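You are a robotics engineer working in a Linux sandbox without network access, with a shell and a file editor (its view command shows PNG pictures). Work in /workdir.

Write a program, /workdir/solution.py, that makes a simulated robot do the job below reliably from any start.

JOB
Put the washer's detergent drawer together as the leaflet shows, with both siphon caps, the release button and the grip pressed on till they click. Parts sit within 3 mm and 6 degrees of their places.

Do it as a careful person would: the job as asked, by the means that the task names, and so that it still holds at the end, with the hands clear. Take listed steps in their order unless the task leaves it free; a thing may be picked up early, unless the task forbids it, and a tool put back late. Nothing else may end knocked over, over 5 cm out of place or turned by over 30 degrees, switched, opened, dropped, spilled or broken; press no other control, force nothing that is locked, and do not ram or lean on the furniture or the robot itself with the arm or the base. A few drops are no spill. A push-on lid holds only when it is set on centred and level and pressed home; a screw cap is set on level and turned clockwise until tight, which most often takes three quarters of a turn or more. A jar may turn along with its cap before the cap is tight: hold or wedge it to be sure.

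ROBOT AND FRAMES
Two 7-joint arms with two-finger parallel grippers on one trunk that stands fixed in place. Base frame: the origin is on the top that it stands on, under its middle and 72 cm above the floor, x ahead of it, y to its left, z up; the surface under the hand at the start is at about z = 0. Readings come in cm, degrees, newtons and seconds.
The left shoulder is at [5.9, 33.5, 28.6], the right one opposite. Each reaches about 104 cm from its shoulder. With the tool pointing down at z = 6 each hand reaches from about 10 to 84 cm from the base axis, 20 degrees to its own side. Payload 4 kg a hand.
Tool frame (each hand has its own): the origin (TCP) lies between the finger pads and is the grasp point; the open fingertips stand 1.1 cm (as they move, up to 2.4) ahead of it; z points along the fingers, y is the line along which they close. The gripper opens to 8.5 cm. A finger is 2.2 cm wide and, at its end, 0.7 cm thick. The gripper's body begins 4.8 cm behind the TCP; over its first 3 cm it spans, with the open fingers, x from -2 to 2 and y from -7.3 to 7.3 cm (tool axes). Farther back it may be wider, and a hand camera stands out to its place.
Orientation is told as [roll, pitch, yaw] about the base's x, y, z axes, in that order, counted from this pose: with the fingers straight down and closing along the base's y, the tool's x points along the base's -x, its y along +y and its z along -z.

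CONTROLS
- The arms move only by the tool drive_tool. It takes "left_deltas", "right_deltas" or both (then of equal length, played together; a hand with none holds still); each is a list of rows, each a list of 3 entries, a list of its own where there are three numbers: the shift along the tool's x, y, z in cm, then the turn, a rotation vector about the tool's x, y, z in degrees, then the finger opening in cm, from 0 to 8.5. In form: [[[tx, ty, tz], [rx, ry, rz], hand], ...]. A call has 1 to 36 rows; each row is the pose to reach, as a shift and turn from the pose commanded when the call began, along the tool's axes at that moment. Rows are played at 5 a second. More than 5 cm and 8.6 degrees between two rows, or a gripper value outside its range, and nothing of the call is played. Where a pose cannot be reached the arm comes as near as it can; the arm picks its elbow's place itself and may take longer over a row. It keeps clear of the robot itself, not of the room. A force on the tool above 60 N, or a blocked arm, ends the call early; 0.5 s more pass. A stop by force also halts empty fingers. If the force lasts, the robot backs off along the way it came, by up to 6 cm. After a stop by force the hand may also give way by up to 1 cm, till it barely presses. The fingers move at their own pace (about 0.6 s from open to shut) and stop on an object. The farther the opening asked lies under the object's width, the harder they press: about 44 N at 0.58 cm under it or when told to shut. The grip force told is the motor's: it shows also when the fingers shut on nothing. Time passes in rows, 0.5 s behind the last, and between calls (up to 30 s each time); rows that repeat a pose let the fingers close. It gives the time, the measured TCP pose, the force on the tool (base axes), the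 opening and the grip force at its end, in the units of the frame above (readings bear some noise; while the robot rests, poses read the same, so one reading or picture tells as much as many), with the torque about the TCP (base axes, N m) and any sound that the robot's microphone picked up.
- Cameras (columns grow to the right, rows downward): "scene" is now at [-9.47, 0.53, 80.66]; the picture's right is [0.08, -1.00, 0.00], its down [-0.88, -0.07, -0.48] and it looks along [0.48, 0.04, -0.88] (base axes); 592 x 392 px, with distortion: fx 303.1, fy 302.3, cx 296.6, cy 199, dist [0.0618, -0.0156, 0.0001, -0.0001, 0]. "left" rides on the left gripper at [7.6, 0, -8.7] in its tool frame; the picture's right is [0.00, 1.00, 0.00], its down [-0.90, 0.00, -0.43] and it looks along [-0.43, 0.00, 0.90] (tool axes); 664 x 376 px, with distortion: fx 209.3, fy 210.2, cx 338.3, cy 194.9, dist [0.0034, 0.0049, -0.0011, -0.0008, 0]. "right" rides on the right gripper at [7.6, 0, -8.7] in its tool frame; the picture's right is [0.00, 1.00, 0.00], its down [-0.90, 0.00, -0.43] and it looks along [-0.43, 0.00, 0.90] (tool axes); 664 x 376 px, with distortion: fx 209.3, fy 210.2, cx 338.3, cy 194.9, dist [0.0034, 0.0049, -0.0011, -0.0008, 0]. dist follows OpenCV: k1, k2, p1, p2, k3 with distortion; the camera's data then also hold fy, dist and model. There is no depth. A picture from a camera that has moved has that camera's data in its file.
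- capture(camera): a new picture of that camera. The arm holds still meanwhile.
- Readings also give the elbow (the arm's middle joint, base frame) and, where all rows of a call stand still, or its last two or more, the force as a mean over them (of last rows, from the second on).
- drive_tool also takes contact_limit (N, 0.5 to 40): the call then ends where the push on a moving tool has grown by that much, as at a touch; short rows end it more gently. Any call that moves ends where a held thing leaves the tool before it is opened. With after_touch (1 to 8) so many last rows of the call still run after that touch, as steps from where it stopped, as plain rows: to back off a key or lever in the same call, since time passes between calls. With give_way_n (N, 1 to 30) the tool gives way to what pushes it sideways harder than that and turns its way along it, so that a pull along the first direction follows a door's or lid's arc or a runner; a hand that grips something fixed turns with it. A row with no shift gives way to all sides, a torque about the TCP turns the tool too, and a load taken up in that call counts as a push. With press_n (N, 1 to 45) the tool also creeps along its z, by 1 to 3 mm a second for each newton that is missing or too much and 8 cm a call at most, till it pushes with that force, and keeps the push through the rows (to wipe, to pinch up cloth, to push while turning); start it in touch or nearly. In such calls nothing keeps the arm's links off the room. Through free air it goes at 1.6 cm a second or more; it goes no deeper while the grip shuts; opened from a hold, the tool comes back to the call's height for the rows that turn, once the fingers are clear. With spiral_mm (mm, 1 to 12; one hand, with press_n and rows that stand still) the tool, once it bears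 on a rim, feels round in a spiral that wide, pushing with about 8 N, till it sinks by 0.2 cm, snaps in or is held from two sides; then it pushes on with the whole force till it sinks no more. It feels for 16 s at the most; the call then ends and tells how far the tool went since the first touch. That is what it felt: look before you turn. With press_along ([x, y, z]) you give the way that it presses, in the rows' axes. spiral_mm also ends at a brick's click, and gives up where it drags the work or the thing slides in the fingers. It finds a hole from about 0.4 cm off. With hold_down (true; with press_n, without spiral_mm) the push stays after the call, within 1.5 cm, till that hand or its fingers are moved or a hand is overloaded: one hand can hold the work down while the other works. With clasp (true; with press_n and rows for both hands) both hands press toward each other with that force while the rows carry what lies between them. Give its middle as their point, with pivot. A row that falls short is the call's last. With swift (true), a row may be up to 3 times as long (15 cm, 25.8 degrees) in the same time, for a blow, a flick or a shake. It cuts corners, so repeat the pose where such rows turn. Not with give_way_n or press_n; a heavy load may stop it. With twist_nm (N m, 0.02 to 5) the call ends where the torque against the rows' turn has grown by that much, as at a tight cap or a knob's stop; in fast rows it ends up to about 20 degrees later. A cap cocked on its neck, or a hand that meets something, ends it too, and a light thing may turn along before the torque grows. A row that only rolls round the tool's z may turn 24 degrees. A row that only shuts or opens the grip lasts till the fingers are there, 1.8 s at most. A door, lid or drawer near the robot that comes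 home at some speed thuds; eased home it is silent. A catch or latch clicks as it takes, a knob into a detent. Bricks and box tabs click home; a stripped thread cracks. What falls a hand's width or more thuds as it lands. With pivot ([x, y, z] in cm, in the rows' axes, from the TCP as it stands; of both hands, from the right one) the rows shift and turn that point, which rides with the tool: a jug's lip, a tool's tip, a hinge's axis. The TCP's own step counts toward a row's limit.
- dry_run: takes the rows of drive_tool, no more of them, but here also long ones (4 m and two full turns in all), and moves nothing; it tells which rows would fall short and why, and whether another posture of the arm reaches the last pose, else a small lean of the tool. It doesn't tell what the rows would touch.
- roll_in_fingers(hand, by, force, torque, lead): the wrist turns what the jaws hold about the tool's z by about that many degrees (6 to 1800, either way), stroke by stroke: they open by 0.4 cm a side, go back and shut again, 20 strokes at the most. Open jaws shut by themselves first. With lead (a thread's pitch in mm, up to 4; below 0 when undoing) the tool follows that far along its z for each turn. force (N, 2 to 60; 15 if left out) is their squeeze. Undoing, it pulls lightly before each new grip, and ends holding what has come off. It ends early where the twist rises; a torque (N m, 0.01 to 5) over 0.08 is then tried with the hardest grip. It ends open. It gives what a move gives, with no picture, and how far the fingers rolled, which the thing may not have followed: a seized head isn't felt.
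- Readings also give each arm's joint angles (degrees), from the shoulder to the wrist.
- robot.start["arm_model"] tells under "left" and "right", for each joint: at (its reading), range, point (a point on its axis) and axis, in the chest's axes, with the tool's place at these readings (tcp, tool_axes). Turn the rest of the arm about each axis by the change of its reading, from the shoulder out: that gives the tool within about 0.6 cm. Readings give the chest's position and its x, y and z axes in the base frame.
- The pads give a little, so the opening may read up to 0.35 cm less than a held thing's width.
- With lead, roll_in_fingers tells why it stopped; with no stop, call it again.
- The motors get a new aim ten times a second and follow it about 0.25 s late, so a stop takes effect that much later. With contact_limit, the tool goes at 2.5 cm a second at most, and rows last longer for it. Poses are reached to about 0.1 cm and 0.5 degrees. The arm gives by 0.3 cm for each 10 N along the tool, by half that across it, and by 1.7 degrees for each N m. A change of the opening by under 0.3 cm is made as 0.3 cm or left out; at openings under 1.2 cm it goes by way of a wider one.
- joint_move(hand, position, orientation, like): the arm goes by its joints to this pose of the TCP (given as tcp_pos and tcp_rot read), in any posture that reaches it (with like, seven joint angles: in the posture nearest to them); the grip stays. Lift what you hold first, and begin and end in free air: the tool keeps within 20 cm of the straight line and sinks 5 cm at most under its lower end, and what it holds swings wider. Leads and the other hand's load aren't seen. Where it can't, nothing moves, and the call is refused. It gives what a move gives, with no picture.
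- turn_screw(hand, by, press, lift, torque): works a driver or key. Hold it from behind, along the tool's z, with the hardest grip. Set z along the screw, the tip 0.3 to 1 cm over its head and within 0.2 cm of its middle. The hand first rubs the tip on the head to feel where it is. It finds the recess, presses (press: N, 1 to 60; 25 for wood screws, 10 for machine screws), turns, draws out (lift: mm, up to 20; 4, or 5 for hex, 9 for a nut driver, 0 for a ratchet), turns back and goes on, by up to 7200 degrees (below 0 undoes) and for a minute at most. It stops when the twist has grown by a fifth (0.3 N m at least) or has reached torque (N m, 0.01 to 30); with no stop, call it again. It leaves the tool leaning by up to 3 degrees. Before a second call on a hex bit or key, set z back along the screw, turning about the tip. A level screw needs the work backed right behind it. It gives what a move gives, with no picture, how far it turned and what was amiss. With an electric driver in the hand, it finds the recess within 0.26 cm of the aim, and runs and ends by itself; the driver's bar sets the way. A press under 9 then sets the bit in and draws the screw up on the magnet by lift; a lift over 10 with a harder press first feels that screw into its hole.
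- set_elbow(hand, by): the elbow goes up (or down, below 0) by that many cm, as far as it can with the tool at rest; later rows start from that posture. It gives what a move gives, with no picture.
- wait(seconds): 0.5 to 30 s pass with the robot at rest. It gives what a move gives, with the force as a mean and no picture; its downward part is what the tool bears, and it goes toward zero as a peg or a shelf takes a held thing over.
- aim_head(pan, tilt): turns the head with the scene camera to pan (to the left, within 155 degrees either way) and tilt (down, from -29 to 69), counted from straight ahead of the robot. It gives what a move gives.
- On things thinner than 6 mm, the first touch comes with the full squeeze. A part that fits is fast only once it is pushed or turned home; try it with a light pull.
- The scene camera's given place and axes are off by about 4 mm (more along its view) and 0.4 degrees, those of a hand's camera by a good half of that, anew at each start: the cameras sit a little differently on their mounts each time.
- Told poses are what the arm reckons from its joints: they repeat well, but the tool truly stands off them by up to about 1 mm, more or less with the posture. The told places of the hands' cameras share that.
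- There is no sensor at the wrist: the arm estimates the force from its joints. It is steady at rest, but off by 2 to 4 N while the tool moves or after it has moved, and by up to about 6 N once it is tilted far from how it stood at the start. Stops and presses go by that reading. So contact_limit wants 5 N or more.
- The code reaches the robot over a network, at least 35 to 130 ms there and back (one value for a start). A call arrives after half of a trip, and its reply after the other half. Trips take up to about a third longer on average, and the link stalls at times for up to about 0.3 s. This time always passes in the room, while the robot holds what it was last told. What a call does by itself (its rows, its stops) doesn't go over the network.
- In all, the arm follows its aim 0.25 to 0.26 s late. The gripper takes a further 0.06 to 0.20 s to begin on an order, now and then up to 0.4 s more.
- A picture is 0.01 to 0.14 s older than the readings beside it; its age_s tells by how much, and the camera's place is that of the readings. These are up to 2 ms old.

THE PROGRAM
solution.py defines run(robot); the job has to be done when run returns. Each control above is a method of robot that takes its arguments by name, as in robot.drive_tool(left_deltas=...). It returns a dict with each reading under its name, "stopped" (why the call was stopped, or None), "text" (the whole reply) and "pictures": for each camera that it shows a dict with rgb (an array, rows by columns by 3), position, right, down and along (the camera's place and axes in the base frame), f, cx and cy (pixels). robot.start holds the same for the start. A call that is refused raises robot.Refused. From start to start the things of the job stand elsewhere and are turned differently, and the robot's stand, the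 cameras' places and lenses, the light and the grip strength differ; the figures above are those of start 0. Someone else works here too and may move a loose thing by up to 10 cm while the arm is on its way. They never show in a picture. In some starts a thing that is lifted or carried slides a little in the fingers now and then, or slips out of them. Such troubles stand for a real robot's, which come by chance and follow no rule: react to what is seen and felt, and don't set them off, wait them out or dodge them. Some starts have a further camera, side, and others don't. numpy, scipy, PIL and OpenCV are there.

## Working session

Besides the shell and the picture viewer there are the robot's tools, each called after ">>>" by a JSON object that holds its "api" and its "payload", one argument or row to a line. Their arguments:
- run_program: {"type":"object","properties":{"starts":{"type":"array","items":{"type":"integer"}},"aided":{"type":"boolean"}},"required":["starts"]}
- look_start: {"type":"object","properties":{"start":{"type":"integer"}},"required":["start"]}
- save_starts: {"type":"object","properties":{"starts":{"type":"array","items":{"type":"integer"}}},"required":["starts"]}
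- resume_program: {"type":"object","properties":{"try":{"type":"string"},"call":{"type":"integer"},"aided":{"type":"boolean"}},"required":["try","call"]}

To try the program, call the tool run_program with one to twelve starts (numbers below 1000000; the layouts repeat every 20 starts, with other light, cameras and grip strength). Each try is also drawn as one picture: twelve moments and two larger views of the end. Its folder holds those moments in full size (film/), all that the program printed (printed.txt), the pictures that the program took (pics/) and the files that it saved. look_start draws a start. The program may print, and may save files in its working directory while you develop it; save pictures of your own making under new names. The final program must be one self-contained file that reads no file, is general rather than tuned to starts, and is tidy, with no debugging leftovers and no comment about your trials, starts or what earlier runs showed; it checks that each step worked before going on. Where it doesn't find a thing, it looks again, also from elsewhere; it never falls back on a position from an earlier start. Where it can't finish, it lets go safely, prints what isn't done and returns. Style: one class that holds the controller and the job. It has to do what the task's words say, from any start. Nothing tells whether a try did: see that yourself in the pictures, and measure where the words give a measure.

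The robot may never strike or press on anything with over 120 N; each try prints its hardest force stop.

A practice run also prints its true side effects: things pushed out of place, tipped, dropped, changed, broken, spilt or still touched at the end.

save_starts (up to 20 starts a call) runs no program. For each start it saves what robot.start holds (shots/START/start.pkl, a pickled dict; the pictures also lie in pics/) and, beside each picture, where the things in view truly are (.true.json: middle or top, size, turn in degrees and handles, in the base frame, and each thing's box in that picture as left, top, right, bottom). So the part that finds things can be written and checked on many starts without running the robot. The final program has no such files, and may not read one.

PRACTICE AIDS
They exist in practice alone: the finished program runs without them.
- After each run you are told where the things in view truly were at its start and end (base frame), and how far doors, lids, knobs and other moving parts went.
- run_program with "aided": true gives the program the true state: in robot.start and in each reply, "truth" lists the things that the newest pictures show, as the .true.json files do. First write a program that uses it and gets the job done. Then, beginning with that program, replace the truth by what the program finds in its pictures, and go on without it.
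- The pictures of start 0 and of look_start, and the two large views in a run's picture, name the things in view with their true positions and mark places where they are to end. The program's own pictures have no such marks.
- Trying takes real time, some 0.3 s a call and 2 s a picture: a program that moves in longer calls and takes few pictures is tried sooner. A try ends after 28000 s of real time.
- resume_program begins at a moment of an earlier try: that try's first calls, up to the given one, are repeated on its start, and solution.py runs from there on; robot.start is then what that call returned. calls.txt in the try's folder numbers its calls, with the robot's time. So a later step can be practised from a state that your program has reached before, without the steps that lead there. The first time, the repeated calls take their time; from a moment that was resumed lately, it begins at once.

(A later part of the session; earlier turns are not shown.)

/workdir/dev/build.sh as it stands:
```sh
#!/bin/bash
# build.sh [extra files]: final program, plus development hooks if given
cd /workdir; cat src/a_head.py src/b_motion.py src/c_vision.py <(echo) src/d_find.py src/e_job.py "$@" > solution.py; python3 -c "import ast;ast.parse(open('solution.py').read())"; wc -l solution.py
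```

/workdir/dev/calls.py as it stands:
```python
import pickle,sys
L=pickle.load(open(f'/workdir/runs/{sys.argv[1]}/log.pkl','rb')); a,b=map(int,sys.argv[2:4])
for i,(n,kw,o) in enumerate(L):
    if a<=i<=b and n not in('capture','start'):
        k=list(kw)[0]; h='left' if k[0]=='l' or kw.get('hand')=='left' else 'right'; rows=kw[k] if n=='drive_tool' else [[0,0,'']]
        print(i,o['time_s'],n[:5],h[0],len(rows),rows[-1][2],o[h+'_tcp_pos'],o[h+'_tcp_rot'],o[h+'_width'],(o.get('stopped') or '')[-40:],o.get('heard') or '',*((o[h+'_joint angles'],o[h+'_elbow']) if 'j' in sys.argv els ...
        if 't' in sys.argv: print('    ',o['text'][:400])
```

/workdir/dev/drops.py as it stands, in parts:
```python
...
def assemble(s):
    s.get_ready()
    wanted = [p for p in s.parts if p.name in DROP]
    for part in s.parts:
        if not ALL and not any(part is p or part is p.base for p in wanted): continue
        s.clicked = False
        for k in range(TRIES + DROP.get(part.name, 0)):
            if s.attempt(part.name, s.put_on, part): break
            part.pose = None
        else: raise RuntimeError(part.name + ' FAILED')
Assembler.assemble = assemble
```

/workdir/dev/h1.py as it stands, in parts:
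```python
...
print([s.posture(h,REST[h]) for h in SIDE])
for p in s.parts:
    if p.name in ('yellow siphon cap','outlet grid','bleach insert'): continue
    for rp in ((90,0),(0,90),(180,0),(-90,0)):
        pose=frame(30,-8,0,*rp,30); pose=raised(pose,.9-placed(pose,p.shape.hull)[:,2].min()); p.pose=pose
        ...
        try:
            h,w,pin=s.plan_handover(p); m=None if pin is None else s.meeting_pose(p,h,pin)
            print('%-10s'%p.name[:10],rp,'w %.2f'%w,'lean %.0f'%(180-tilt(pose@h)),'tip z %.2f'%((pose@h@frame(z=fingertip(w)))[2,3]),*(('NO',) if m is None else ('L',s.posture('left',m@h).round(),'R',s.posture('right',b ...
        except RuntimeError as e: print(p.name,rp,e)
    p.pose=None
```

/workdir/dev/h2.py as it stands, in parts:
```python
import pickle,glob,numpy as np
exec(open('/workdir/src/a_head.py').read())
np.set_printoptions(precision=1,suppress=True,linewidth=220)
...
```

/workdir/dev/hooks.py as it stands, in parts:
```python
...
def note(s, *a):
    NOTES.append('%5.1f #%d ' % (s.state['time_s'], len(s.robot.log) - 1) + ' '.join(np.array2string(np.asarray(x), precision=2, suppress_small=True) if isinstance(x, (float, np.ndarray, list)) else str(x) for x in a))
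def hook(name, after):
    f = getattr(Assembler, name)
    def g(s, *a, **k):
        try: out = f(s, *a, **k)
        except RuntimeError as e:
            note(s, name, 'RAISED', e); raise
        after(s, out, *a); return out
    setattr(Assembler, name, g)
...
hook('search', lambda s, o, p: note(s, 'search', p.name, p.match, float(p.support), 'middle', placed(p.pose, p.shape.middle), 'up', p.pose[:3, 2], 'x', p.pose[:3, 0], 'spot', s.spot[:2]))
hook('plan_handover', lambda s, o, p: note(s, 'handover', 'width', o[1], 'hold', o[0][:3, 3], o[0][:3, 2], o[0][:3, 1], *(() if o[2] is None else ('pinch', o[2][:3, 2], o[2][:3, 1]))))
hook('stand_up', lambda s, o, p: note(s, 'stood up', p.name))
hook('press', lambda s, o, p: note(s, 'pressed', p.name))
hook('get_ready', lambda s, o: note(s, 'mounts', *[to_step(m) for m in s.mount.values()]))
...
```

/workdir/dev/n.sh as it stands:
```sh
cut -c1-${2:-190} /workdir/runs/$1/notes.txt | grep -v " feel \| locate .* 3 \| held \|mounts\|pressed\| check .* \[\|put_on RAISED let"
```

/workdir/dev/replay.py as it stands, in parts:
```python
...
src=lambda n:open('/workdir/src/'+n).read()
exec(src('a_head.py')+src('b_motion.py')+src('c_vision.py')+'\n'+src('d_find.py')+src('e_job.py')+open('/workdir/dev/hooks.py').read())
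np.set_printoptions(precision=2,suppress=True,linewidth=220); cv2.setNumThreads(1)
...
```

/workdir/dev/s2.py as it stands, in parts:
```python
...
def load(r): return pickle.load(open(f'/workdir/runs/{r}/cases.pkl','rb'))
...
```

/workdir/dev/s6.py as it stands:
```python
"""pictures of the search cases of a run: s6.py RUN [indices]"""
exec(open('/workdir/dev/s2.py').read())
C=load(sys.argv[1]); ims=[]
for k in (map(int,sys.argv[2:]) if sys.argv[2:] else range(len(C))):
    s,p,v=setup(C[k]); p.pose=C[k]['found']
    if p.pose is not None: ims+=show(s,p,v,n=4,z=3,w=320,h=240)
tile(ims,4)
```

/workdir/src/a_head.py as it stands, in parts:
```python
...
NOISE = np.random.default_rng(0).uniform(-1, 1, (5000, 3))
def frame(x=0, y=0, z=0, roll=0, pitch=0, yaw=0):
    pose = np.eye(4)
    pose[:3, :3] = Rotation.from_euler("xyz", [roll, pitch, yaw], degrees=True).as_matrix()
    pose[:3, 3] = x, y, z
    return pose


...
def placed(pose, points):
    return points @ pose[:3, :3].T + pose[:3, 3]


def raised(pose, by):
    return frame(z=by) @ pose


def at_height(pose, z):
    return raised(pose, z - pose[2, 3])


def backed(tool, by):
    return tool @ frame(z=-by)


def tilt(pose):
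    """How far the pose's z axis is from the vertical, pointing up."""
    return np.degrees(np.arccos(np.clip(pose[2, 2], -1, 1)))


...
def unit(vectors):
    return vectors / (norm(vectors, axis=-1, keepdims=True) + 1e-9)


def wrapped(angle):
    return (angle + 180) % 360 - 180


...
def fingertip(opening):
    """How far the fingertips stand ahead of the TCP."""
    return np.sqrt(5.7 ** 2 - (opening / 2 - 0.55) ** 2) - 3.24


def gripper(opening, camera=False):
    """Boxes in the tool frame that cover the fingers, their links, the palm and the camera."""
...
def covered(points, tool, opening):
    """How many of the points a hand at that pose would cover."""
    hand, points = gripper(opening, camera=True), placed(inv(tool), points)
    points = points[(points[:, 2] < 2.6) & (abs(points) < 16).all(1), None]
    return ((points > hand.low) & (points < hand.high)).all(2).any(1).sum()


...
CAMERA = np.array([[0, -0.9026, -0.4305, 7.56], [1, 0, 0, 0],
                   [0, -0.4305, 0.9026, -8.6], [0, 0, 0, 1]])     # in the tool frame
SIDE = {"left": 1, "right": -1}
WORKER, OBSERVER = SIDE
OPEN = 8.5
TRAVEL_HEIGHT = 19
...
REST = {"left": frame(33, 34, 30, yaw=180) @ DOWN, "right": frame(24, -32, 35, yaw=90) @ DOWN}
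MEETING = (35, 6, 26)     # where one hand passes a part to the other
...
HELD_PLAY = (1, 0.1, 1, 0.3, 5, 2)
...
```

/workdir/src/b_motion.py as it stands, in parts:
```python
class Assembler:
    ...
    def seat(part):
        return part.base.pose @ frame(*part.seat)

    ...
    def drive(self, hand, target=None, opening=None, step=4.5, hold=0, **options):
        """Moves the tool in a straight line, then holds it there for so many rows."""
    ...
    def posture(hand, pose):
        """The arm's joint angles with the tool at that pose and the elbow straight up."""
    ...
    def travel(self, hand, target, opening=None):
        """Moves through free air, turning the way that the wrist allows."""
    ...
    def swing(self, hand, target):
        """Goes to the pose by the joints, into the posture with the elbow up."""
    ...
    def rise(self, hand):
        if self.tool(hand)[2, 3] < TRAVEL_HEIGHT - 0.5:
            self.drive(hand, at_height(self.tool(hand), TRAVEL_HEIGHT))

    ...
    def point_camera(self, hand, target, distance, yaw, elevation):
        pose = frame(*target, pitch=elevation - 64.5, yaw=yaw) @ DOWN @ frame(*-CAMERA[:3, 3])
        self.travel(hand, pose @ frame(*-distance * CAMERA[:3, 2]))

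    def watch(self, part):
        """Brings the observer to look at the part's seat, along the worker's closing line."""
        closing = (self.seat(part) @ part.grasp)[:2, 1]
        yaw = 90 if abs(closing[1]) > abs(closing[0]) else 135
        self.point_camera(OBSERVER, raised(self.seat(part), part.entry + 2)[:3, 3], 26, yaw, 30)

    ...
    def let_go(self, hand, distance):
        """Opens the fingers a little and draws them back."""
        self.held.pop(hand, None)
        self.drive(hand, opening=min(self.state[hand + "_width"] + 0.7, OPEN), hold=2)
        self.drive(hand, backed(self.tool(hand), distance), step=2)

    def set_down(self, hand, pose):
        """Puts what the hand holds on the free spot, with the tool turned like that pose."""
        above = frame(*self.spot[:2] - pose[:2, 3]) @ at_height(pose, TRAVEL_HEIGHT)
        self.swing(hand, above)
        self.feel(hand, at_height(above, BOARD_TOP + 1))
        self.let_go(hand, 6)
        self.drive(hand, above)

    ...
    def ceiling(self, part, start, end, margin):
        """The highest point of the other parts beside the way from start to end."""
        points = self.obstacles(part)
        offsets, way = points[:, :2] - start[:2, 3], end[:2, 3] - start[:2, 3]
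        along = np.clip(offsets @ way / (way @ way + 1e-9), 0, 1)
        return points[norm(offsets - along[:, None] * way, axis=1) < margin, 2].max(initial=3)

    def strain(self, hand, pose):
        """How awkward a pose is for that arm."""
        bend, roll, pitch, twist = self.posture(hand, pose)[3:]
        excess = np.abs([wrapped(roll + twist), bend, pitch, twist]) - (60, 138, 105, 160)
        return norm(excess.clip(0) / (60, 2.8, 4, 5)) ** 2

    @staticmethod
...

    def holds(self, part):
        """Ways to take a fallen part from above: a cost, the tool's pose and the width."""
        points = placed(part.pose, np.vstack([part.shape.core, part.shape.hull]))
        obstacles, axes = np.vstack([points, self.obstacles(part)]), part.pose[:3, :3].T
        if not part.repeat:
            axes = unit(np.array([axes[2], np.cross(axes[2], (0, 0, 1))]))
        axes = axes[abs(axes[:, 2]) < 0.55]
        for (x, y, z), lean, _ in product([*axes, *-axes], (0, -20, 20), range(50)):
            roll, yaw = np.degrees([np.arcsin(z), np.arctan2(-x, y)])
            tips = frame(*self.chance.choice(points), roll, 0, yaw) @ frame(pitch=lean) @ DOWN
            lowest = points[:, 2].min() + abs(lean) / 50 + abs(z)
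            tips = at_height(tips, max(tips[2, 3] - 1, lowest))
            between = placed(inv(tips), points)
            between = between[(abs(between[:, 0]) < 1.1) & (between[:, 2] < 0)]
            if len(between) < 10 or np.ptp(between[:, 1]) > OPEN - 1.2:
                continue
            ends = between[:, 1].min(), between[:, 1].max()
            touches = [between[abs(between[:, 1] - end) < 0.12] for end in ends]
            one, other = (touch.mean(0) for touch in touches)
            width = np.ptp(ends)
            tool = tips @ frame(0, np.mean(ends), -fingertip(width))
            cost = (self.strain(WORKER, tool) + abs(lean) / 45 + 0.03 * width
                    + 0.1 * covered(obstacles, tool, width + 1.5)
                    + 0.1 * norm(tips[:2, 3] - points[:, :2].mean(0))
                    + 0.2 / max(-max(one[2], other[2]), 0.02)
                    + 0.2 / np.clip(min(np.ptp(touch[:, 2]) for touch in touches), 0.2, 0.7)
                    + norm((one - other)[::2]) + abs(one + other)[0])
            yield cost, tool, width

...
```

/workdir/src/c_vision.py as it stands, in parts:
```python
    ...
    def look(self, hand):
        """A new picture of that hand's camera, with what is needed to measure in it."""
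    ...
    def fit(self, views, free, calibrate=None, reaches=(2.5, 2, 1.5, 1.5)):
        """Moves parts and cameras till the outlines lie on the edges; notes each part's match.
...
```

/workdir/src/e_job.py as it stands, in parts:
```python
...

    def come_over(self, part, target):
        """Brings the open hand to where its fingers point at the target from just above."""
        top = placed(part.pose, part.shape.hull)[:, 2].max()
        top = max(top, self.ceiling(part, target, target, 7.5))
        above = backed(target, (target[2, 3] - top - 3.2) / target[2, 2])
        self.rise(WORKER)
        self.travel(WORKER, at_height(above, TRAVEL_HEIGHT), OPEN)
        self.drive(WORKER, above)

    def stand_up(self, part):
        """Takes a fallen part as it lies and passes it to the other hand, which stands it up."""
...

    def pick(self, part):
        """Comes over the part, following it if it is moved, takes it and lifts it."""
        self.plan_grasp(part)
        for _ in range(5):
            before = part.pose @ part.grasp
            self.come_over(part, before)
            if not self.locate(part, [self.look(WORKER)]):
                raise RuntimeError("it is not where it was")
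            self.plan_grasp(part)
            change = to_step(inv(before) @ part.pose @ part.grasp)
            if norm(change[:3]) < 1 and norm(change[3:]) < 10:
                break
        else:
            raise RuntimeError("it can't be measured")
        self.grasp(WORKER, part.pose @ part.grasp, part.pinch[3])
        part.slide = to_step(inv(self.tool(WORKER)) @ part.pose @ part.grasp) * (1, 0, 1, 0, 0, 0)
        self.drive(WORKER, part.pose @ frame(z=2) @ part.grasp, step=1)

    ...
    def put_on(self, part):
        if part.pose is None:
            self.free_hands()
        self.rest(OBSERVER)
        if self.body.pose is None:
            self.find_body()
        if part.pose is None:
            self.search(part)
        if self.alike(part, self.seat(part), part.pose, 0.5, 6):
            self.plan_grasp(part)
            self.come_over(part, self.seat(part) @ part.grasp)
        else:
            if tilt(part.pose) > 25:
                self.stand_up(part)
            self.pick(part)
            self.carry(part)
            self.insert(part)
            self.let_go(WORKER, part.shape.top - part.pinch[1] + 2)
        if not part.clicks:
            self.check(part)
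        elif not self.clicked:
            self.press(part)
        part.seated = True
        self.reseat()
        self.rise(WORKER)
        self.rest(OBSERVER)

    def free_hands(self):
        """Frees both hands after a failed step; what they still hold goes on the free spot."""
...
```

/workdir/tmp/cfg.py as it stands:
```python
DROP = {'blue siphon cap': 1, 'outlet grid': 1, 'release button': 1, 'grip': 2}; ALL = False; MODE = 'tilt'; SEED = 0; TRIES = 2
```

View /workdir/tmp/a.png

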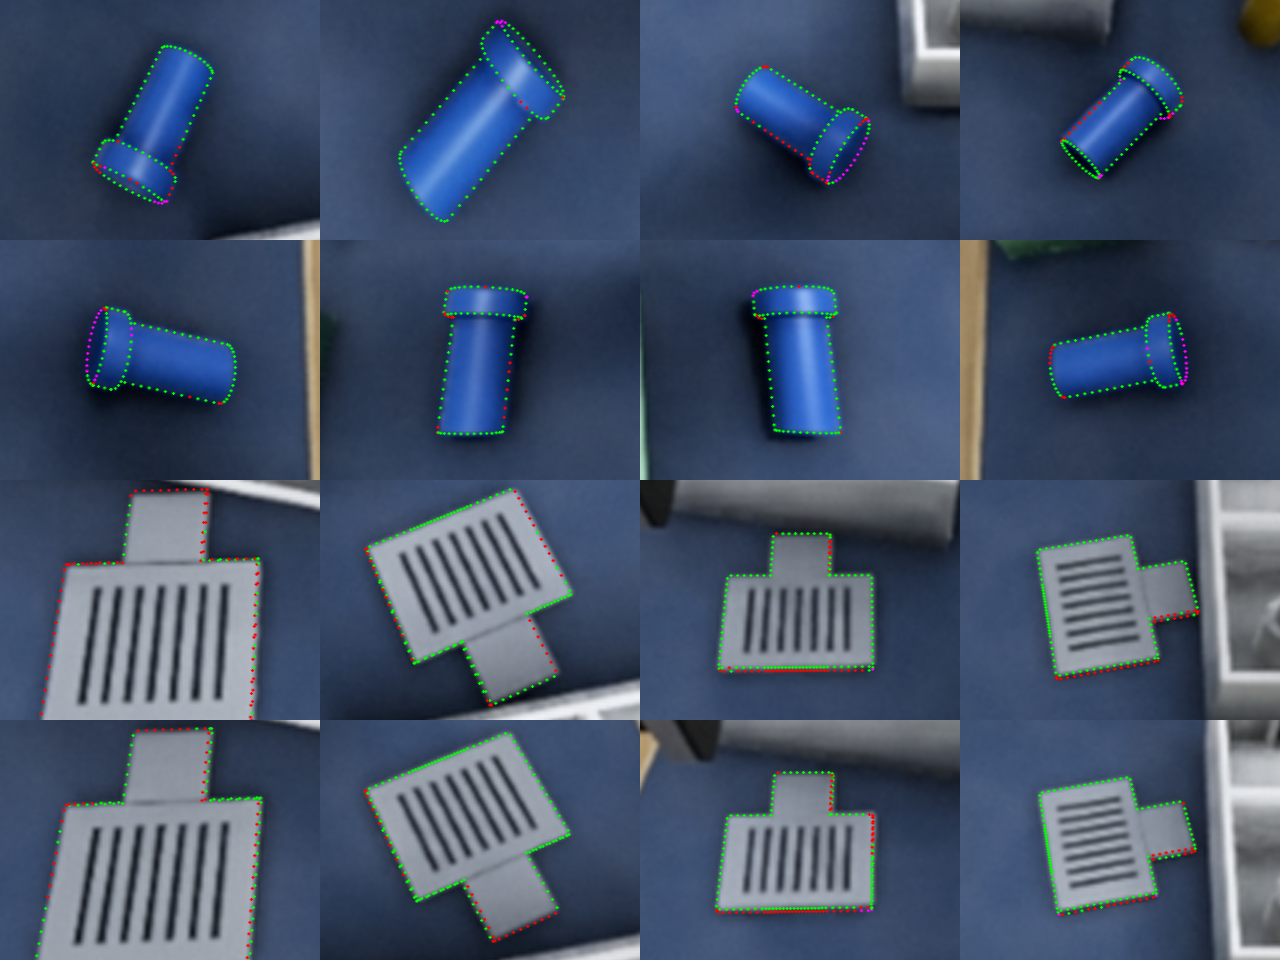

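```bash
cd /workdir && for r in "94 108" "246 251" "286 306"; do python3 dev/calls.py 019_start22 $r | cut -c1-130; echo; done; cat > dev/p.py <<'EOF'
"""logged pictures by call number: p.py RUN cols zoom n1 n2 ..."""
import pickle,sys,cv2,numpy as np
L=pickle.load(open(f'/workdir/runs/{sys.argv[1]}/log.pkl','rb')); cols,z=int(sys.argv[2]),float(sys.argv[3])
ims=[cv2.imdecode(list(L[int(n)][2]['pictures'].values())[0]['png'],1)[::-1,::-1,::-1] for n in sys.argv[4:]]
ims=[cv2.getRectSubPix(cv2.resize(a,None,fx=z,fy=z,interpolation=cv2.INTER_CUBIC),(420,330),(326*z,135*z)) for a in ims]
while len(ims)%cols: ims.append(ims[0]*0)
cv2.imwrite('/workdir/tmp/a.png',np.vstack([np.hstack(ims[r:r+cols]) for r in range(0,len(ims),cols)]))
EOF
python3 - <<'EOF'
import pickle
L=pickle.load(open('/workdir/runs/019_start22/log.pkl','rb'))
print([i for i in list(range(92,110))+list(range(282,312)) if L[i][0]=='capture'])
EOF
```

```text
94 180.2 drive l 3 8.5 [35.17, -1.58, 9.15] [-0.1, 0.0, 55.2] 8.53  
95 181.6 drive l 2 3.6125854311334322 [35.24, -1.59, 9.15] [-0.2, 0.0, 55.2] 3.64  
96 182.3 drive l 1 3.6125854311334322 [35.17, -1.62, 8.71] [-0.2, 0.0, 55.2] 3.64  
97 184.9 drive l 10 3.6125854311334322 [35.12, -1.53, 3.96] [-0.1, -0.1, 55.2] 3.64  
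98 186.7 drive l 4 0.0 [35.23, -1.52, 3.94] [-0.1, -0.1, 55.2] 1.96  
99 188.8 drive l 4 0.0 [35.24, -1.47, 18.87] [-0.1, 0.0, 55.2] 1.96  
100 196.2 joint l 1  [34.99, 7.05, 27.31] [-0.4, -41.6, -89.5] 1.96  
101 202.2 joint r 1  [35.07, -1.16, 34.17] [-41.0, 6.3, -172.3] 8.53  
104 203.9 drive r 2 4.3 [35.07, -1.18, 34.18] [-41.0, 6.3, -172.4] 4.28  
105 204.7 drive r 1 4.3 [35.1, -0.61, 34.13] [-37.0, 5.4, -171.5] 4.28  
106 208.7 drive r 16 4.3 [35.16, 3.65, 28.57] [-37.1, 5.4, -171.5] 4.28 row's line, as far along as the tool got 
107 210.0 drive r 3 4.98 [35.16, 3.64, 28.58] [-37.1, 5.4, -171.5] 4.96  
108 210.8 drive r 1 4.98 [35.16, 3.64, 28.58] [-37.1, 5.4, -171.5] 4.96  

246 473.2 drive l 2 7.899999999999999 [28.16, -1.3, 9.12] [1.8, 0.2, 101.4] 7.88  
247 473.9 drive l 1 7.899999999999999 [28.24, -1.3, 8.71] [1.8, 0.2, 101.4] 7.88  
248 477.2 drive l 13 7.899999999999999 [28.05, -1.31, 2.6] [1.8, 0.1, 101.9] 7.88  
249 479.6 drive l 4 0.0 [28.68, -1.48, 3.69] [0.8, 0.2, 102.0] 0.0 e commanded pose is now the measured one 
250 480.9 drive l 3 0.7 [28.68, -1.51, 3.72] [0.8, 0.2, 102.0] 0.8  
251 481.9 drive l 2 0.7 [28.71, -1.51, 6.69] [0.8, 0.3, 102.0] 0.8  

286 545.8 drive l 1 7.900000000000006 [26.28, -1.89, 8.69] [1.4, 0.0, 102.0] 7.92  
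287 549.0 drive l 13 7.900000000000006 [26.09, -1.97, 2.57] [1.4, 0.0, 101.9] 7.92  
288 550.7 drive l 4 0.0 [26.2, -2.03, 2.8] [1.4, 0.1, 101.5] 6.43  
289 552.1 drive l 4 0.0 [26.15, -1.97, 18.79] [1.8, 0.1, 101.5] 6.43  
290 557.5 joint l 1  [35.03, 7.24, 26.84] [-0.5, -44.3, -89.9] 6.43  
291 563.3 joint r 1  [35.08, -0.91, 33.2] [-43.8, -0.5, -179.9] 4.88  
294 564.9 drive r 2 1.9 [35.07, -1.0, 33.25] [-44.1, -0.5, -179.9] 1.88  
295 565.7 drive r 1 1.9 [35.21, -1.01, 32.76] [-45.1, -0.6, -179.9] 1.88  
296 569.5 drive r 16 1.9 [35.04, 4.43, 27.45] [-45.1, -0.6, -179.9] 1.88  
297 571.2 drive r 4 0.0 [35.1, 4.33, 27.42] [-45.2, -1.2, -180.0] 0.4  
298 572.6 drive l 3 7.13 [35.05, 7.23, 26.92] [-0.7, -44.4, -89.5] 7.16  
299 574.2 drive l 5 7.13 [35.06, 12.86, 32.7] [-0.5, -44.4, -89.5] 7.16  
300 578.4 joint l 1  [32.99, 33.98, 30.02] [0.1, -0.1, 180.0] 7.16  
301 582.2 joint r 1  [37.06, -5.97, 19.01] [0.1, 0.1, -179.9] 0.4  
302 588.4 drive r 35 0.0 [37.0, -5.93, 6.36] [0.2, 0.0, -179.8] 0.4 row's line, as far along as the tool got 
303 589.8 drive r 3 1.1 [37.01, -5.93, 6.36] [0.2, 0.0, -179.9] 1.08  
304 591.2 drive r 4 1.1 [37.04, -5.99, 12.39] [0.0, 0.0, 179.9] 1.08  
305 592.3 drive r 2 1.1 [36.99, -5.99, 19.04] [0.0, 0.1, 179.7] 1.08  
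306 595.7 joint r 1  [24.02, -31.98, 35.02] [0.0, 0.0, 89.9] 1.08  

[102, 103, 292, 293, 309]
```

```bash
cd /workdir && python3 - <<'EOF'
def sub(f,a,b):
    s=open(f).read(); assert s.count(a)==1,(f,a,s.count(a)); open(f,'w').write(s.replace(a,b))
A,B,E='src/a_head.py','src/b_motion.py','src/e_job.py'
sub(B,'''(60, 138, 105, 160)
        return norm(excess.clip(0) / (60, 2.8, 4, 5)) ** 2
''','''(60, 55, 105, 160)
        return norm(excess.clip(0) / (60, 2.8, 4, 5)) ** 2
''')
sub(B,"np.abs([wrapped(roll + twist), bend, pitch, twist])","np.abs([wrapped(roll + twist), bend - 83, pitch, twist])")
sub(B,'''    def holds(self, part):
        """Ways to take a fallen part from above: a cost, the tool's pose and the width."""
''','''    def holds(self, hand, part):
        """The best ways to take a fallen part from above: a cost, the tool's pose, the width."""
''')
sub(B,'''        axes = axes[abs(axes[:, 2]) < 0.55]
''','''        axes[abs(axes[:, 2]) < 0.1, 2] = 0
        axes, holds = axes[abs(axes[:, 2]) < 0.55], []
''')
sub(B,'''            cost = (self.strain(WORKER, tool) + abs(lean) / 45 + 0.03 * width
''','''            cost = (self.strain(hand, at_height(tool, TRAVEL_HEIGHT)) + abs(lean) / 45 + width / 30
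''')
s=open(B).read()
i=s.index('            yield cost, tool, width')
s=s[:i]+'''            holds.append((cost, tool, width))
        if not holds:
            raise RuntimeError("it can't be taken as it lies")
        return sorted(holds, key=lambda hold: hold[0])[:60]

    @staticmethod
    def meeting_pose(part, pinch, hold):
        """The part's pose when the worker has it by the pinch and the helper by the hold,
        each reaching in from its own side."""
        ways = [pinch[:3, 2] - hold[:3, 2] + 0.01 * pinch[:3, 0],
                pinch[:3, 2] + hold[:3, 2] + 0.01 * pinch[:3, 1]]
        pose = frame(*MEETING)
        pose[:3, :3] = Rotation.align_vectors(-np.eye(3)[1:], unit(np.array(ways)))[0].as_matrix()
        return pose @ frame(*-part.shape.middle)

    def plan_handover(self, part):
        """Chooses how the helper takes a fallen part so that the worker can pinch it as well.

        Gives the cost, the helper's hold in the part and its width.
        """
        plans = []
        pinches = [(turn, grasp, cost + self.strain(WORKER, self.seat(part) @ grasp))
                   for turn, grasp, cost in self.pinches(part)]
        for cost, tool, width in self.holds(HELPER, part):
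            hand = gripper(width + 0.7, camera=True)
            points = (hand.low + hand.high) / 2 + NOISE[:400, None] * ((hand.high - hand.low) / 2 + 0.35)
            for turn, grasp, extra in pinches:
                hold = inv(part.pose @ turn) @ tool
                meeting = self.meeting_pose(part, grasp, hold)
                extra += 0.3 * covered(points.reshape(-1, 3), inv(hold) @ grasp, part.pinch[3] + 1.5)
                extra += 0.2 * self.strain(WORKER, meeting @ grasp)
                extra += 0.2 * self.strain(HELPER, meeting @ hold)
                plans.append((cost + extra, hold, width, part.pose @ turn, grasp))
        *plan, part.pose, part.grasp = min(plans, key=lambda plan: plan[0])
        return plan
'''
open(B,'w').write(s)
s=open(E).read()
i,j=s.index('    def come_over('),s.index('    def pick(')
s=s[:i]+'''    def hover(self, part, target):
        """Where the open fingers point at the target from just above the part and its neighbours."""
        top = placed(part.pose, part.shape.hull)[:, 2].max()
        top = max(top, self.ceiling(part, target, target, 7.5))
        return backed(target, (target[2, 3] - top - 3.2) / target[2, 2])

    def come_over(self, part, target):
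        above = self.hover(part, target)
        self.rise(WORKER)
        self.travel(WORKER, at_height(above, TRAVEL_HEIGHT), OPEN)
        self.drive(WORKER, above)

    def lift_fallen(self, hand, part, target, width):
        above = self.hover(part, target)
        self.swing(hand, at_height(above, TRAVEL_HEIGHT))
        self.drive(hand, above)
        self.grasp(hand, target, width)
        self.drive(hand, raised(target, 2), step=1)
        self.rise(hand)

    def recover(self, part):
        """The helper takes a fallen part as it lies and passes it to the worker, which ends
        with it upright over its seat. Where that won't do, the worker first moves it."""
        cost, hold, width = self.plan_handover(part)
        other_cost, other_target, other_width = self.holds(WORKER, part)[0]
        if cost > other_cost + 6:
            self.lift_fallen(WORKER, part, other_target, other_width)
            self.set_down(WORKER, other_target)
            raise RuntimeError("it had to be laid on a free place first")
        self.swing(WORKER, REST[WORKER])
        self.lift_fallen(HELPER, part, part.pose @ hold, width)
        part.pose = self.meeting_pose(part, part.grasp, hold)
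        self.swing(HELPER, part.pose @ hold)
        self.swing(WORKER, backed(part.pose @ part.grasp, 8))
        self.fit([self.look(hand) for hand in SIDE], [(part, part.pose @ hold, HELD_PLAY)],
                 reaches=(5, 4, 3, 2, 1.5))
        self.grasp(WORKER, part.pose @ part.grasp, part.pinch[3])
        self.let_go(HELPER, 8)
        self.swing(HELPER, REST[HELPER])
        part.pose, part.slide = at_height(self.seat(part), 16), np.zeros(6)
        self.swing(WORKER, part.pose @ part.grasp)

'''+s[j:]
s=s.replace('''            if tilt(part.pose) > 25:
                self.stand_up(part)
            self.pick(part)
''','''            if tilt(part.pose) < 25:
                self.pick(part)
            else:
                self.recover(part)
''')
open(E,'w').write(s)
import glob
for f in glob.glob('src/*.py'):
    s=open(f).read(); open(f,'w').write(s.replace('OBSERVER','HELPER').replace('the observer','the helper'))
s=open('dev/hooks.py').read()
i,j=s.index("hook('plan_handover'"),s.index("hook('press'")
s=s[:i]+'''hook('plan_handover', lambda s, o, p: note(s, 'handover cost', o[0], 'width', o[2], 'hold', o[1][:3, 3], o[1][:3, 2], o[1][:3, 1], 'pinch', p.grasp[:3, 2], p.grasp[:3, 1]))
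hook('recover', lambda s, o, p: note(s, 'recovered', p.name))
'''+s[j:]
open('dev/hooks.py','w').write(s)
sub('dev/drops.py',"        else: raise RuntimeError(part.name + ' FAILED')","        else: print(part.name, 'FAILED'); s.free_hands()")
sub('dev/drops.py',"        s.clicked = False\n","        if part.base is not s.body and not part.base.seated: continue\n        s.clicked = False\n")
s=open('dev/h1.py').read()
i=s.index('            h,w,pin=')
s=s[:i]+'''            c,h,w=s.plan_handover(p); m=s.meeting_pose(p,p.grasp,h); T=p.pose@h
            print('%-8s'%p.name[:8],rp,'cost %.1f/%.1f w %.2f lean %.0f tip %.2f'%(c,s.holds('left',p)[0][0],w,180-tilt(T),(T@frame(z=fingertip(w)))[2,3]),'at',h[:3,3].round(1),'R7',s.posture('right',T)[6].round(),s.posture('right',m@h)[6].round(),'L7',s.posture('left',m@p.grasp)[6].round(),'%.1fs'%(time.process_time()-t))
        except RuntimeError as e: print(p.name,rp,e)
    p.pose=None
'''
s=s.replace("for p in s.parts:\n","s.parts[0].pose=s.seat(s.parts[0]);s.parts[8].pose=s.seat(s.parts[8])\nfor p in s.parts:\n    old=p.pose\n").replace("    p.pose=None","    p.pose=old").replace(",(-90,0))",")")
open('dev/h1.py','w').write(s)
EOF
python3 dev/h1.py
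```

```text
[array([ -2.12,  -3.92,   0.  , 111.72,   0.  ,  72.19,   2.12]), array([  3.18, -18.37,  -0.  , 113.04,   0.  ,  85.33, -93.18])]
softener (90, 0) cost 1.3/0.9 w 6.40 lean 0 tip 4.50 at [-0.  -1.2  1.7] R7 77.0 -69.0 L7 29.0 1.9s
softener (0, 90) cost 1.9/1.2 w 4.05 lean 0 tip 6.17 at [4.3 0.7 2.2] R7 -104.0 17.0 L7 119.0 1.4s
softener (180, 0) cost 1.6/1.1 w 6.40 lean 0 tip 4.33 at [ 0.  -0.7  0.4] R7 73.0 3.0 L7 -88.0 1.1s
prewash  (90, 0) cost 2.1/0.8 w 6.44 lean 0 tip 2.15 at [-0.  -0.5  2.4] R7 78.0 -88.0 L7 106.0 1.9s
prewash  (0, 90) cost 1.5/1.1 w 5.08 lean 0 tip 3.26 at [-1.2 -0.   2.5] R7 -15.0 124.0 L7 29.0 1.9s
prewash  (180, 0) cost 1.8/0.9 w 5.08 lean 20 tip 3.40 at [-0.7 -0.   1.7] R7 -167.0 27.0 L7 115.0 1.6s
blue sip (90, 0) cost 1.1/0.7 w 4.66 lean 0 tip 1.07 at [ 1.  -0.   2.3] R7 -12.0 -161.0 L7 118.0 5.6s
blue sip (0, 90) cost 0.8/0.9 w 2.07 lean 0 tip 0.90 at [ 1.1 -0.   1.3] R7 -16.0 111.0 L7 118.0 5.5s
blue sip (180, 0) cost 1.4/0.8 w 2.12 lean 20 tip 3.02 at [ 0.2 -0.3  0.2] R7 135.0 -7.0 L7 111.0 3.3s
liquid g (90, 0) cost 2.3/1.9 w 6.40 lean 0 tip 0.90 at [ 0.  -1.6  3.1] R7 79.0 -72.0 L7 29.0 1.9s
liquid g (0, 90) cost 0.7/0.8 w 0.40 lean 0 tip 6.27 at [ 4.6 -0.   2.9] R7 -15.0 106.0 L7 119.0 2.0s
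liquid g (180, 0) cost 1.3/0.8 w 0.40 lean 20 tip 5.90 at [-1.4 -0.  -0.7] R7 -139.0 -12.0 L7 -11.0 1.6s
release  (90, 0) cost 1.3/0.7 w 3.16 lean 0 tip 1.34 at [ 1.5 -0.1  1.6] R7 -14.0 -162.0 L7 119.0 6.0s
release  (0, 90) cost 0.9/0.9 w 2.71 lean 0 tip 1.47 at [ 0.  -1.6  2.6] R7 -15.0 105.0 L7 28.0 6.1s
release  (180, 0) cost 1.2/0.8 w 1.72 lean 0 tip 2.72 at [ 0.  -0.  -1.1] R7 74.0 81.0 L7 -7.0 3.4s
front    (90, 0) cost 3.8/1.5 w 6.40 lean 20 tip 1.30 at [7.5 0.9 3.3] R7 -164.0 -168.0 L7 -131.0 0.8s
front    (0, 90) cost 1.4/1.0 w 1.20 lean 0 tip 16.10 at [-9.6  0.5  5.2] R7 -15.0 113.0 L7 -53.0 1.1s
front    (180, 0) cost 2.0/1.1 w 1.20 lean 20 tip 7.40 at [ 2.9  0.5 -1.2] R7 -9.0 157.0 L7 163.0 0.9s
grip     (90, 0) cost 1.9/0.9 w 1.50 lean 0 tip 1.82 at [-3.9 -2.3  0.9] R7 -13.0 -146.0 L7 29.0 1.5s
grip     (0, 90) cost 1.2/0.7 w 2.20 lean 0 tip 9.50 at [-5.6  0.   0.9] R7 -16.0 120.0 L7 -49.0 1.8s
grip     (180, 0) cost 1.9/1.0 w 2.20 lean 20 tip 1.40 at [ 3.2  0.  -1.2] R7 -8.0 156.0 L7 164.0 1.1s
```

```bash
cd /workdir && python3 - <<'EOF'
def sub(f,a,b):
    s=open(f).read(); assert s.count(a)==1,(f,a,s.count(a)); open(f,'w').write(s.replace(a,b))
sub('src/b_motion.py',"self.travel(hand, pose @ frame(*-distance * CAMERA[:3, 2]))","self.travel(hand, pose @ frame(*-distance * CAMERA[:3, 2]), OPEN)")
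EOF
echo "DROP = {'outlet grid': 1, 'release button': 1, 'front': 1, 'grip': 2}; ALL = False; MODE = 'tilt'; SEED = 0; TRIES = 2" > tmp/cfg.py
dev/build.sh dev/hooks.py dev/drops.py tmp/cfg.py
```

```text
1250 solution.py
```

>>> {"api": "run_program", "payload": {
  "starts": [22]
}}

```text
start 22: the program ran to its end; ended at 854 s after 438 calls; force stops 0; side effects: none; picture: runs/020_start22/film.png
truly, at the start (base frame, cm): softener insert middle [40.7, 30.5, 3.7], turned -90.0 degrees; bleach insert middle [40.7, 13.0, 3.7], turned -90.0 degrees; prewash insert middle [40.7, -16.5, 4.0], turned -90.0 degrees; liquid gate middle [30.5, -14.0, 4.2], turned -90.0 degrees; outlet grid middle [30.5, -20.0, 4.2], turned -90.0 degrees; dispenser front middle [26.3, 33.0, 4.7], turned -90.0 degrees; blue siphon cap middle [41.0, 21.5, 3.3], turned -90.0 degrees; yellow siphon cap middle [41.0, 4.8, 3.3], turned -90.0 degrees; release button middle [21.5, -17.0, 2.5], turned -90.0 degrees; dispenser grip middle [36.5, 40.0, 1.8], turned -90.0 degrees; detergent drawer leaflet middle [57.8, 6.8, 13.3], turned -90.0 degrees; blue sun tee middle [52.6, -38.2, 3.5], its own corners (two of the hem, then the upper outer ends) [[43.5, -35.9, 0.5], [61.7, -34.0, 0.6], [57.6, -37.5, 0.5], [48.8, -39.4, 0.5]], the middle of its top edge [59.1, -41.2, 1.5], 19% lying open; blue work board middle [31.5, 10.0, 1.1], turned -90.0 degrees; laundry tray middle [52.5, -37.0, 2.5], turned 180.0 degrees; dispenser body middle [27.0, 14.0, 3.4], turned -90.0 degrees; folded orange tee middle [53.5, 56.5, 4.0], turned -89.0 degrees
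truly, at the end (base frame, cm): softener insert middle [40.7, 30.5, 3.7], turned -90.0 degrees; bleach insert middle [40.7, 13.0, 3.7], turned -90.0 degrees; prewash insert middle [40.7, -16.5, 4.0], turned -90.0 degrees; liquid gate middle [30.5, -14.0, 4.2], turned -90.0 degrees; outlet grid middle [27.2, -7.6, 1.1], turned -152.0 degrees; dispenser front middle [27.1, 25.8, 4.9], turned -90.0 degrees; blue siphon cap middle [41.0, 21.5, 3.3], turned -90.0 degrees; yellow siphon cap middle [41.0, 4.8, 3.3], turned -90.0 degrees; release button middle [30.4, 5.5, 5.5], turned -3.0 degrees; dispenser grip middle [35.5, -5.3, 1.8], turned 75.0 degrees; dispenser body middle [27.0, 14.0, 3.4], turned -90.0 degrees; blue work board middle [31.5, 10.0, 1.1], turned -90.0 degrees; folded orange tee middle [53.5, 56.5, 4.0], turned -89.0 degrees; folded yellow tee middle [54.5, 56.9, 1.9], turned -91.0 degrees; detergent drawer leaflet middle [57.8, 6.8, 13.3], turned -90.0 degrees; teal work board middle [54.0, 57.0, 0.5], turned -90.0 degrees
Trouble with the outlet grid: it is not where it was.
Trouble with the outlet grid: let fall.
Trouble with the outlet grid: the fingers missed it.
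outlet grid FAILED
Trouble with the release button: let fall.
Trouble with the front: let fall.
Trouble with the grip: let fall.
Trouble with the grip: let fall.
Trouble with the grip: the fingers missed it.
Trouble with the grip: the fingers missed it.
grip FAILED
The drawer is put together.
cpu 200 pecks {}
```

```bash
cd /workdir && grep "locate outlet" runs/020_start22/notes.txt | head -2;  bash dev/n.sh 020_start22 170| grep -v "put_on RAISED the"; python3 dev/s6.py 020_start22 1 4 5 6
```

```text
 45.5 #18 locate outlet grid 3 0.4 [ 30.74 -19.57   0.9   -0.03   0.     0.23]
 62.0 #23 locate outlet grid 1 0.18 None
 62.0 #23 locate outlet grid 1 0.18 None
 62.0 #23 put_on RAISED it is not where it was
100.4 #55 search outlet grid 0.54 51.43 middle [ 30.53 -20.09   4.3 ] up [0.01 0.04 1.  ] x [-1.    0.01  0.01] spot [36.5 -5. ]
129.2 #60 locate outlet grid 1 0.5 [ 30.48 -20.24   1.01  -2.48   0.82   1.11]
178.6 #101 search outlet grid 0.35 49.71 middle [32.58 -3.39  1.17] up [-0.18  0.98 -0.  ] x [-0.98 -0.18  0.02] spot [40. -1.]
178.6 #101 handover cost 1.85 width 6.41 hold [-0.03 -1.53  3.3 ] [0.02 1.   0.  ] [1. 0. 0.] pinch [ 0.  0. -1.] [-0. -1.  0.]
223.7 #108 recover RAISED the fingers missed it
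243.3 #118 locate release button 1 0.55 [ 21.52 -17.03   0.91  -0.01  -0.     0.34]
294.4 #159 search release button 0.63 17.2 middle [36.6  -0.03  2.34] up [-0.01  0.97  0.25] x [ 0.11  0.25 -0.96] spot [37.5 -8. ]
294.4 #159 handover cost 1.05 width 3.16 hold [1.37 0.15 1.58] [-0.99 -0.11 -0.  ] [ 0.  0. -1.] pinch [ 0.  0. -1.] [-0. -1.  0.]
376.4 #180 recovered release button
400.6 #200 == done release button
404.5 #203 locate front 1 0.39 [26.29 33.01  0.9   0.1   0.05 -0.11]
455.4 #244 search front 0.31 200.05 middle [28.46 -4.98  2.56] up [ 0.25  0.97 -0.01] x [ 0.97 -0.25 -0.01] spot [38.  0.]
455.4 #244 handover cost 2.32 width 6.5 hold [-4.08 -0.56  3.25] [0.01 1.   0.01] [ 0.  0. -1.] pinch [-0.26  0.   -0.97] [-0. -1. -0.]
533.2 #265 recovered front
555.9 #284 == done front
560.0 #287 locate grip 1 0.85 [35.9  39.99  0.89  0.   -0.    0.15]
611.9 #328 search grip 0.65 68.14 middle [34.93  0.56  2.08] up [-0.05  1.   -0.05] x [ 1.    0.05 -0.  ] spot [38. -7.]
611.9 #328 handover cost 3.01 width 1.58 hold [-3.6   1.54  0.79] [-0.   -1.    0.05] [ 0.  0. -1.] pinch [-0.26  0.   -0.97] [-0. -1. -0.]
690.5 #349 recovered grip
736.8 #385 search grip 0.63 58.82 middle [35.47 -5.29  2.1 ] up [0.28 0.96 0.05] x [ 0.96 -0.28 -0.  ] spot [38.  0.]
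736.8 #385 handover cost 1.36 width 1.6 hold [-4.03 -1.34  0.91] [ 0.    1.   -0.05] [ 0.  0. -1.] pinch [-0.26  0.   -0.97] [-0. -1. -0.]
774.0 #392 recover RAISED the fingers missed it
810.6 #424 search grip 0.65 12.29 middle [35.59 -5.27  2.16] up [-0.27 -0.96 -0.04] x [ 0.96 -0.27 -0.  ] spot [38.  0.]
810.6 #424 handover cost 1.82 width 1.6 hold [-3.71 -1.26  0.8 ] [-0.    1.    0.04] [0. 0. 1.] pinch [-0.26  0.   -0.97] [-0. -1. -0.]
845.3 #431 recover RAISED the fingers missed it
```

View /workdir/tmp/a.png

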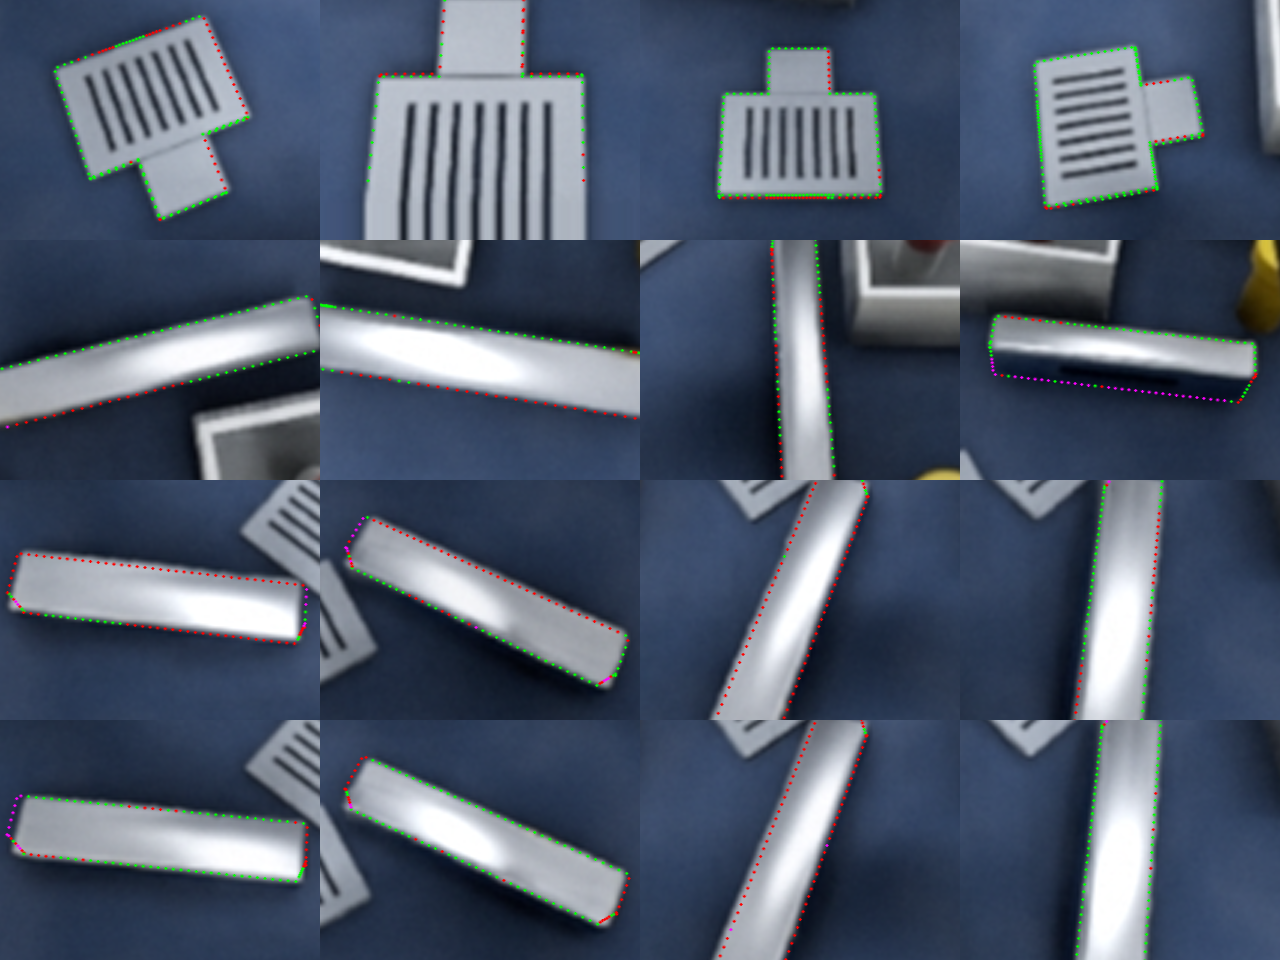

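```bash
cd /workdir && python3 dev/calls.py 020_start22 102 109 | cut -c1-130; python3 dev/calls.py 020_start22 20 23 | cut -c1-130;  python3 dev/calls.py 019_start22 199 201 | cut -c1-130; python3 - <<'EOF'
import pickle,cv2,numpy as np
ims=[]
for r,n in (('020_start22',23),('019_start22',201),('020_start22',60)):
    L=pickle.load(open(f'/workdir/runs/{r}/log.pkl','rb')); a=cv2.imdecode(list(L[n][2]['pictures'].values())[0]['png'],1)[...,::-1]
    ims.append(cv2.resize(a[130:310,265:405],None,fx=3,fy=3,interpolation=cv2.INTER_CUBIC))
cv2.imwrite('/workdir/tmp/a.png',np.hstack(ims))
EOF
```

```text
102 207.3 joint l 1  [33.0, 33.92, 30.01] [-0.1, -0.1, 179.9] 8.53  
103 215.3 joint r 1  [32.55, -3.43, 18.99] [-0.2, 0.0, -79.9] 8.53  
104 216.6 drive r 3 8.5 [32.66, -3.32, 9.1] [0.1, -0.1, -79.5] 8.53  
105 217.8 drive r 2 7.9068863769888935 [32.62, -3.34, 9.09] [0.2, -0.1, -79.5] 7.92  
106 218.5 drive r 1 7.9068863769888935 [32.59, -3.43, 8.67] [0.2, -0.1, -79.5] 7.92  
107 221.5 drive r 12 7.9068863769888935 [32.61, -3.36, 2.67] [0.2, -0.2, -79.5] 7.92  
108 223.7 drive r 4 0.0 [32.72, -3.33, 3.24] [0.1, 0.0, -79.7] 0.0  
109 224.9 drive l 3 8.5 [33.0, 33.93, 29.99] [-0.1, -0.1, 179.9] 8.53  
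20 58.4 drive l 1 8.5 [27.41, 16.06, 19.01] [0.2, 0.0, -100.2] 8.53  
21 61.1 drive l 10 8.5 [30.68, -19.6, 18.87] [0.0, -0.1, -179.7] 8.53  
22 62.0 drive l 2 8.5 [30.68, -19.58, 10.65] [-0.1, -0.1, -179.8] 8.53  
199 393.4 drive l 9 8.5 [30.79, -19.53, 18.99] [-0.2, 0.1, -179.9] 8.48  
200 394.4 drive l 2 8.5 [30.79, -19.7, 10.72] [0.2, 0.0, -179.5] 8.48  
```

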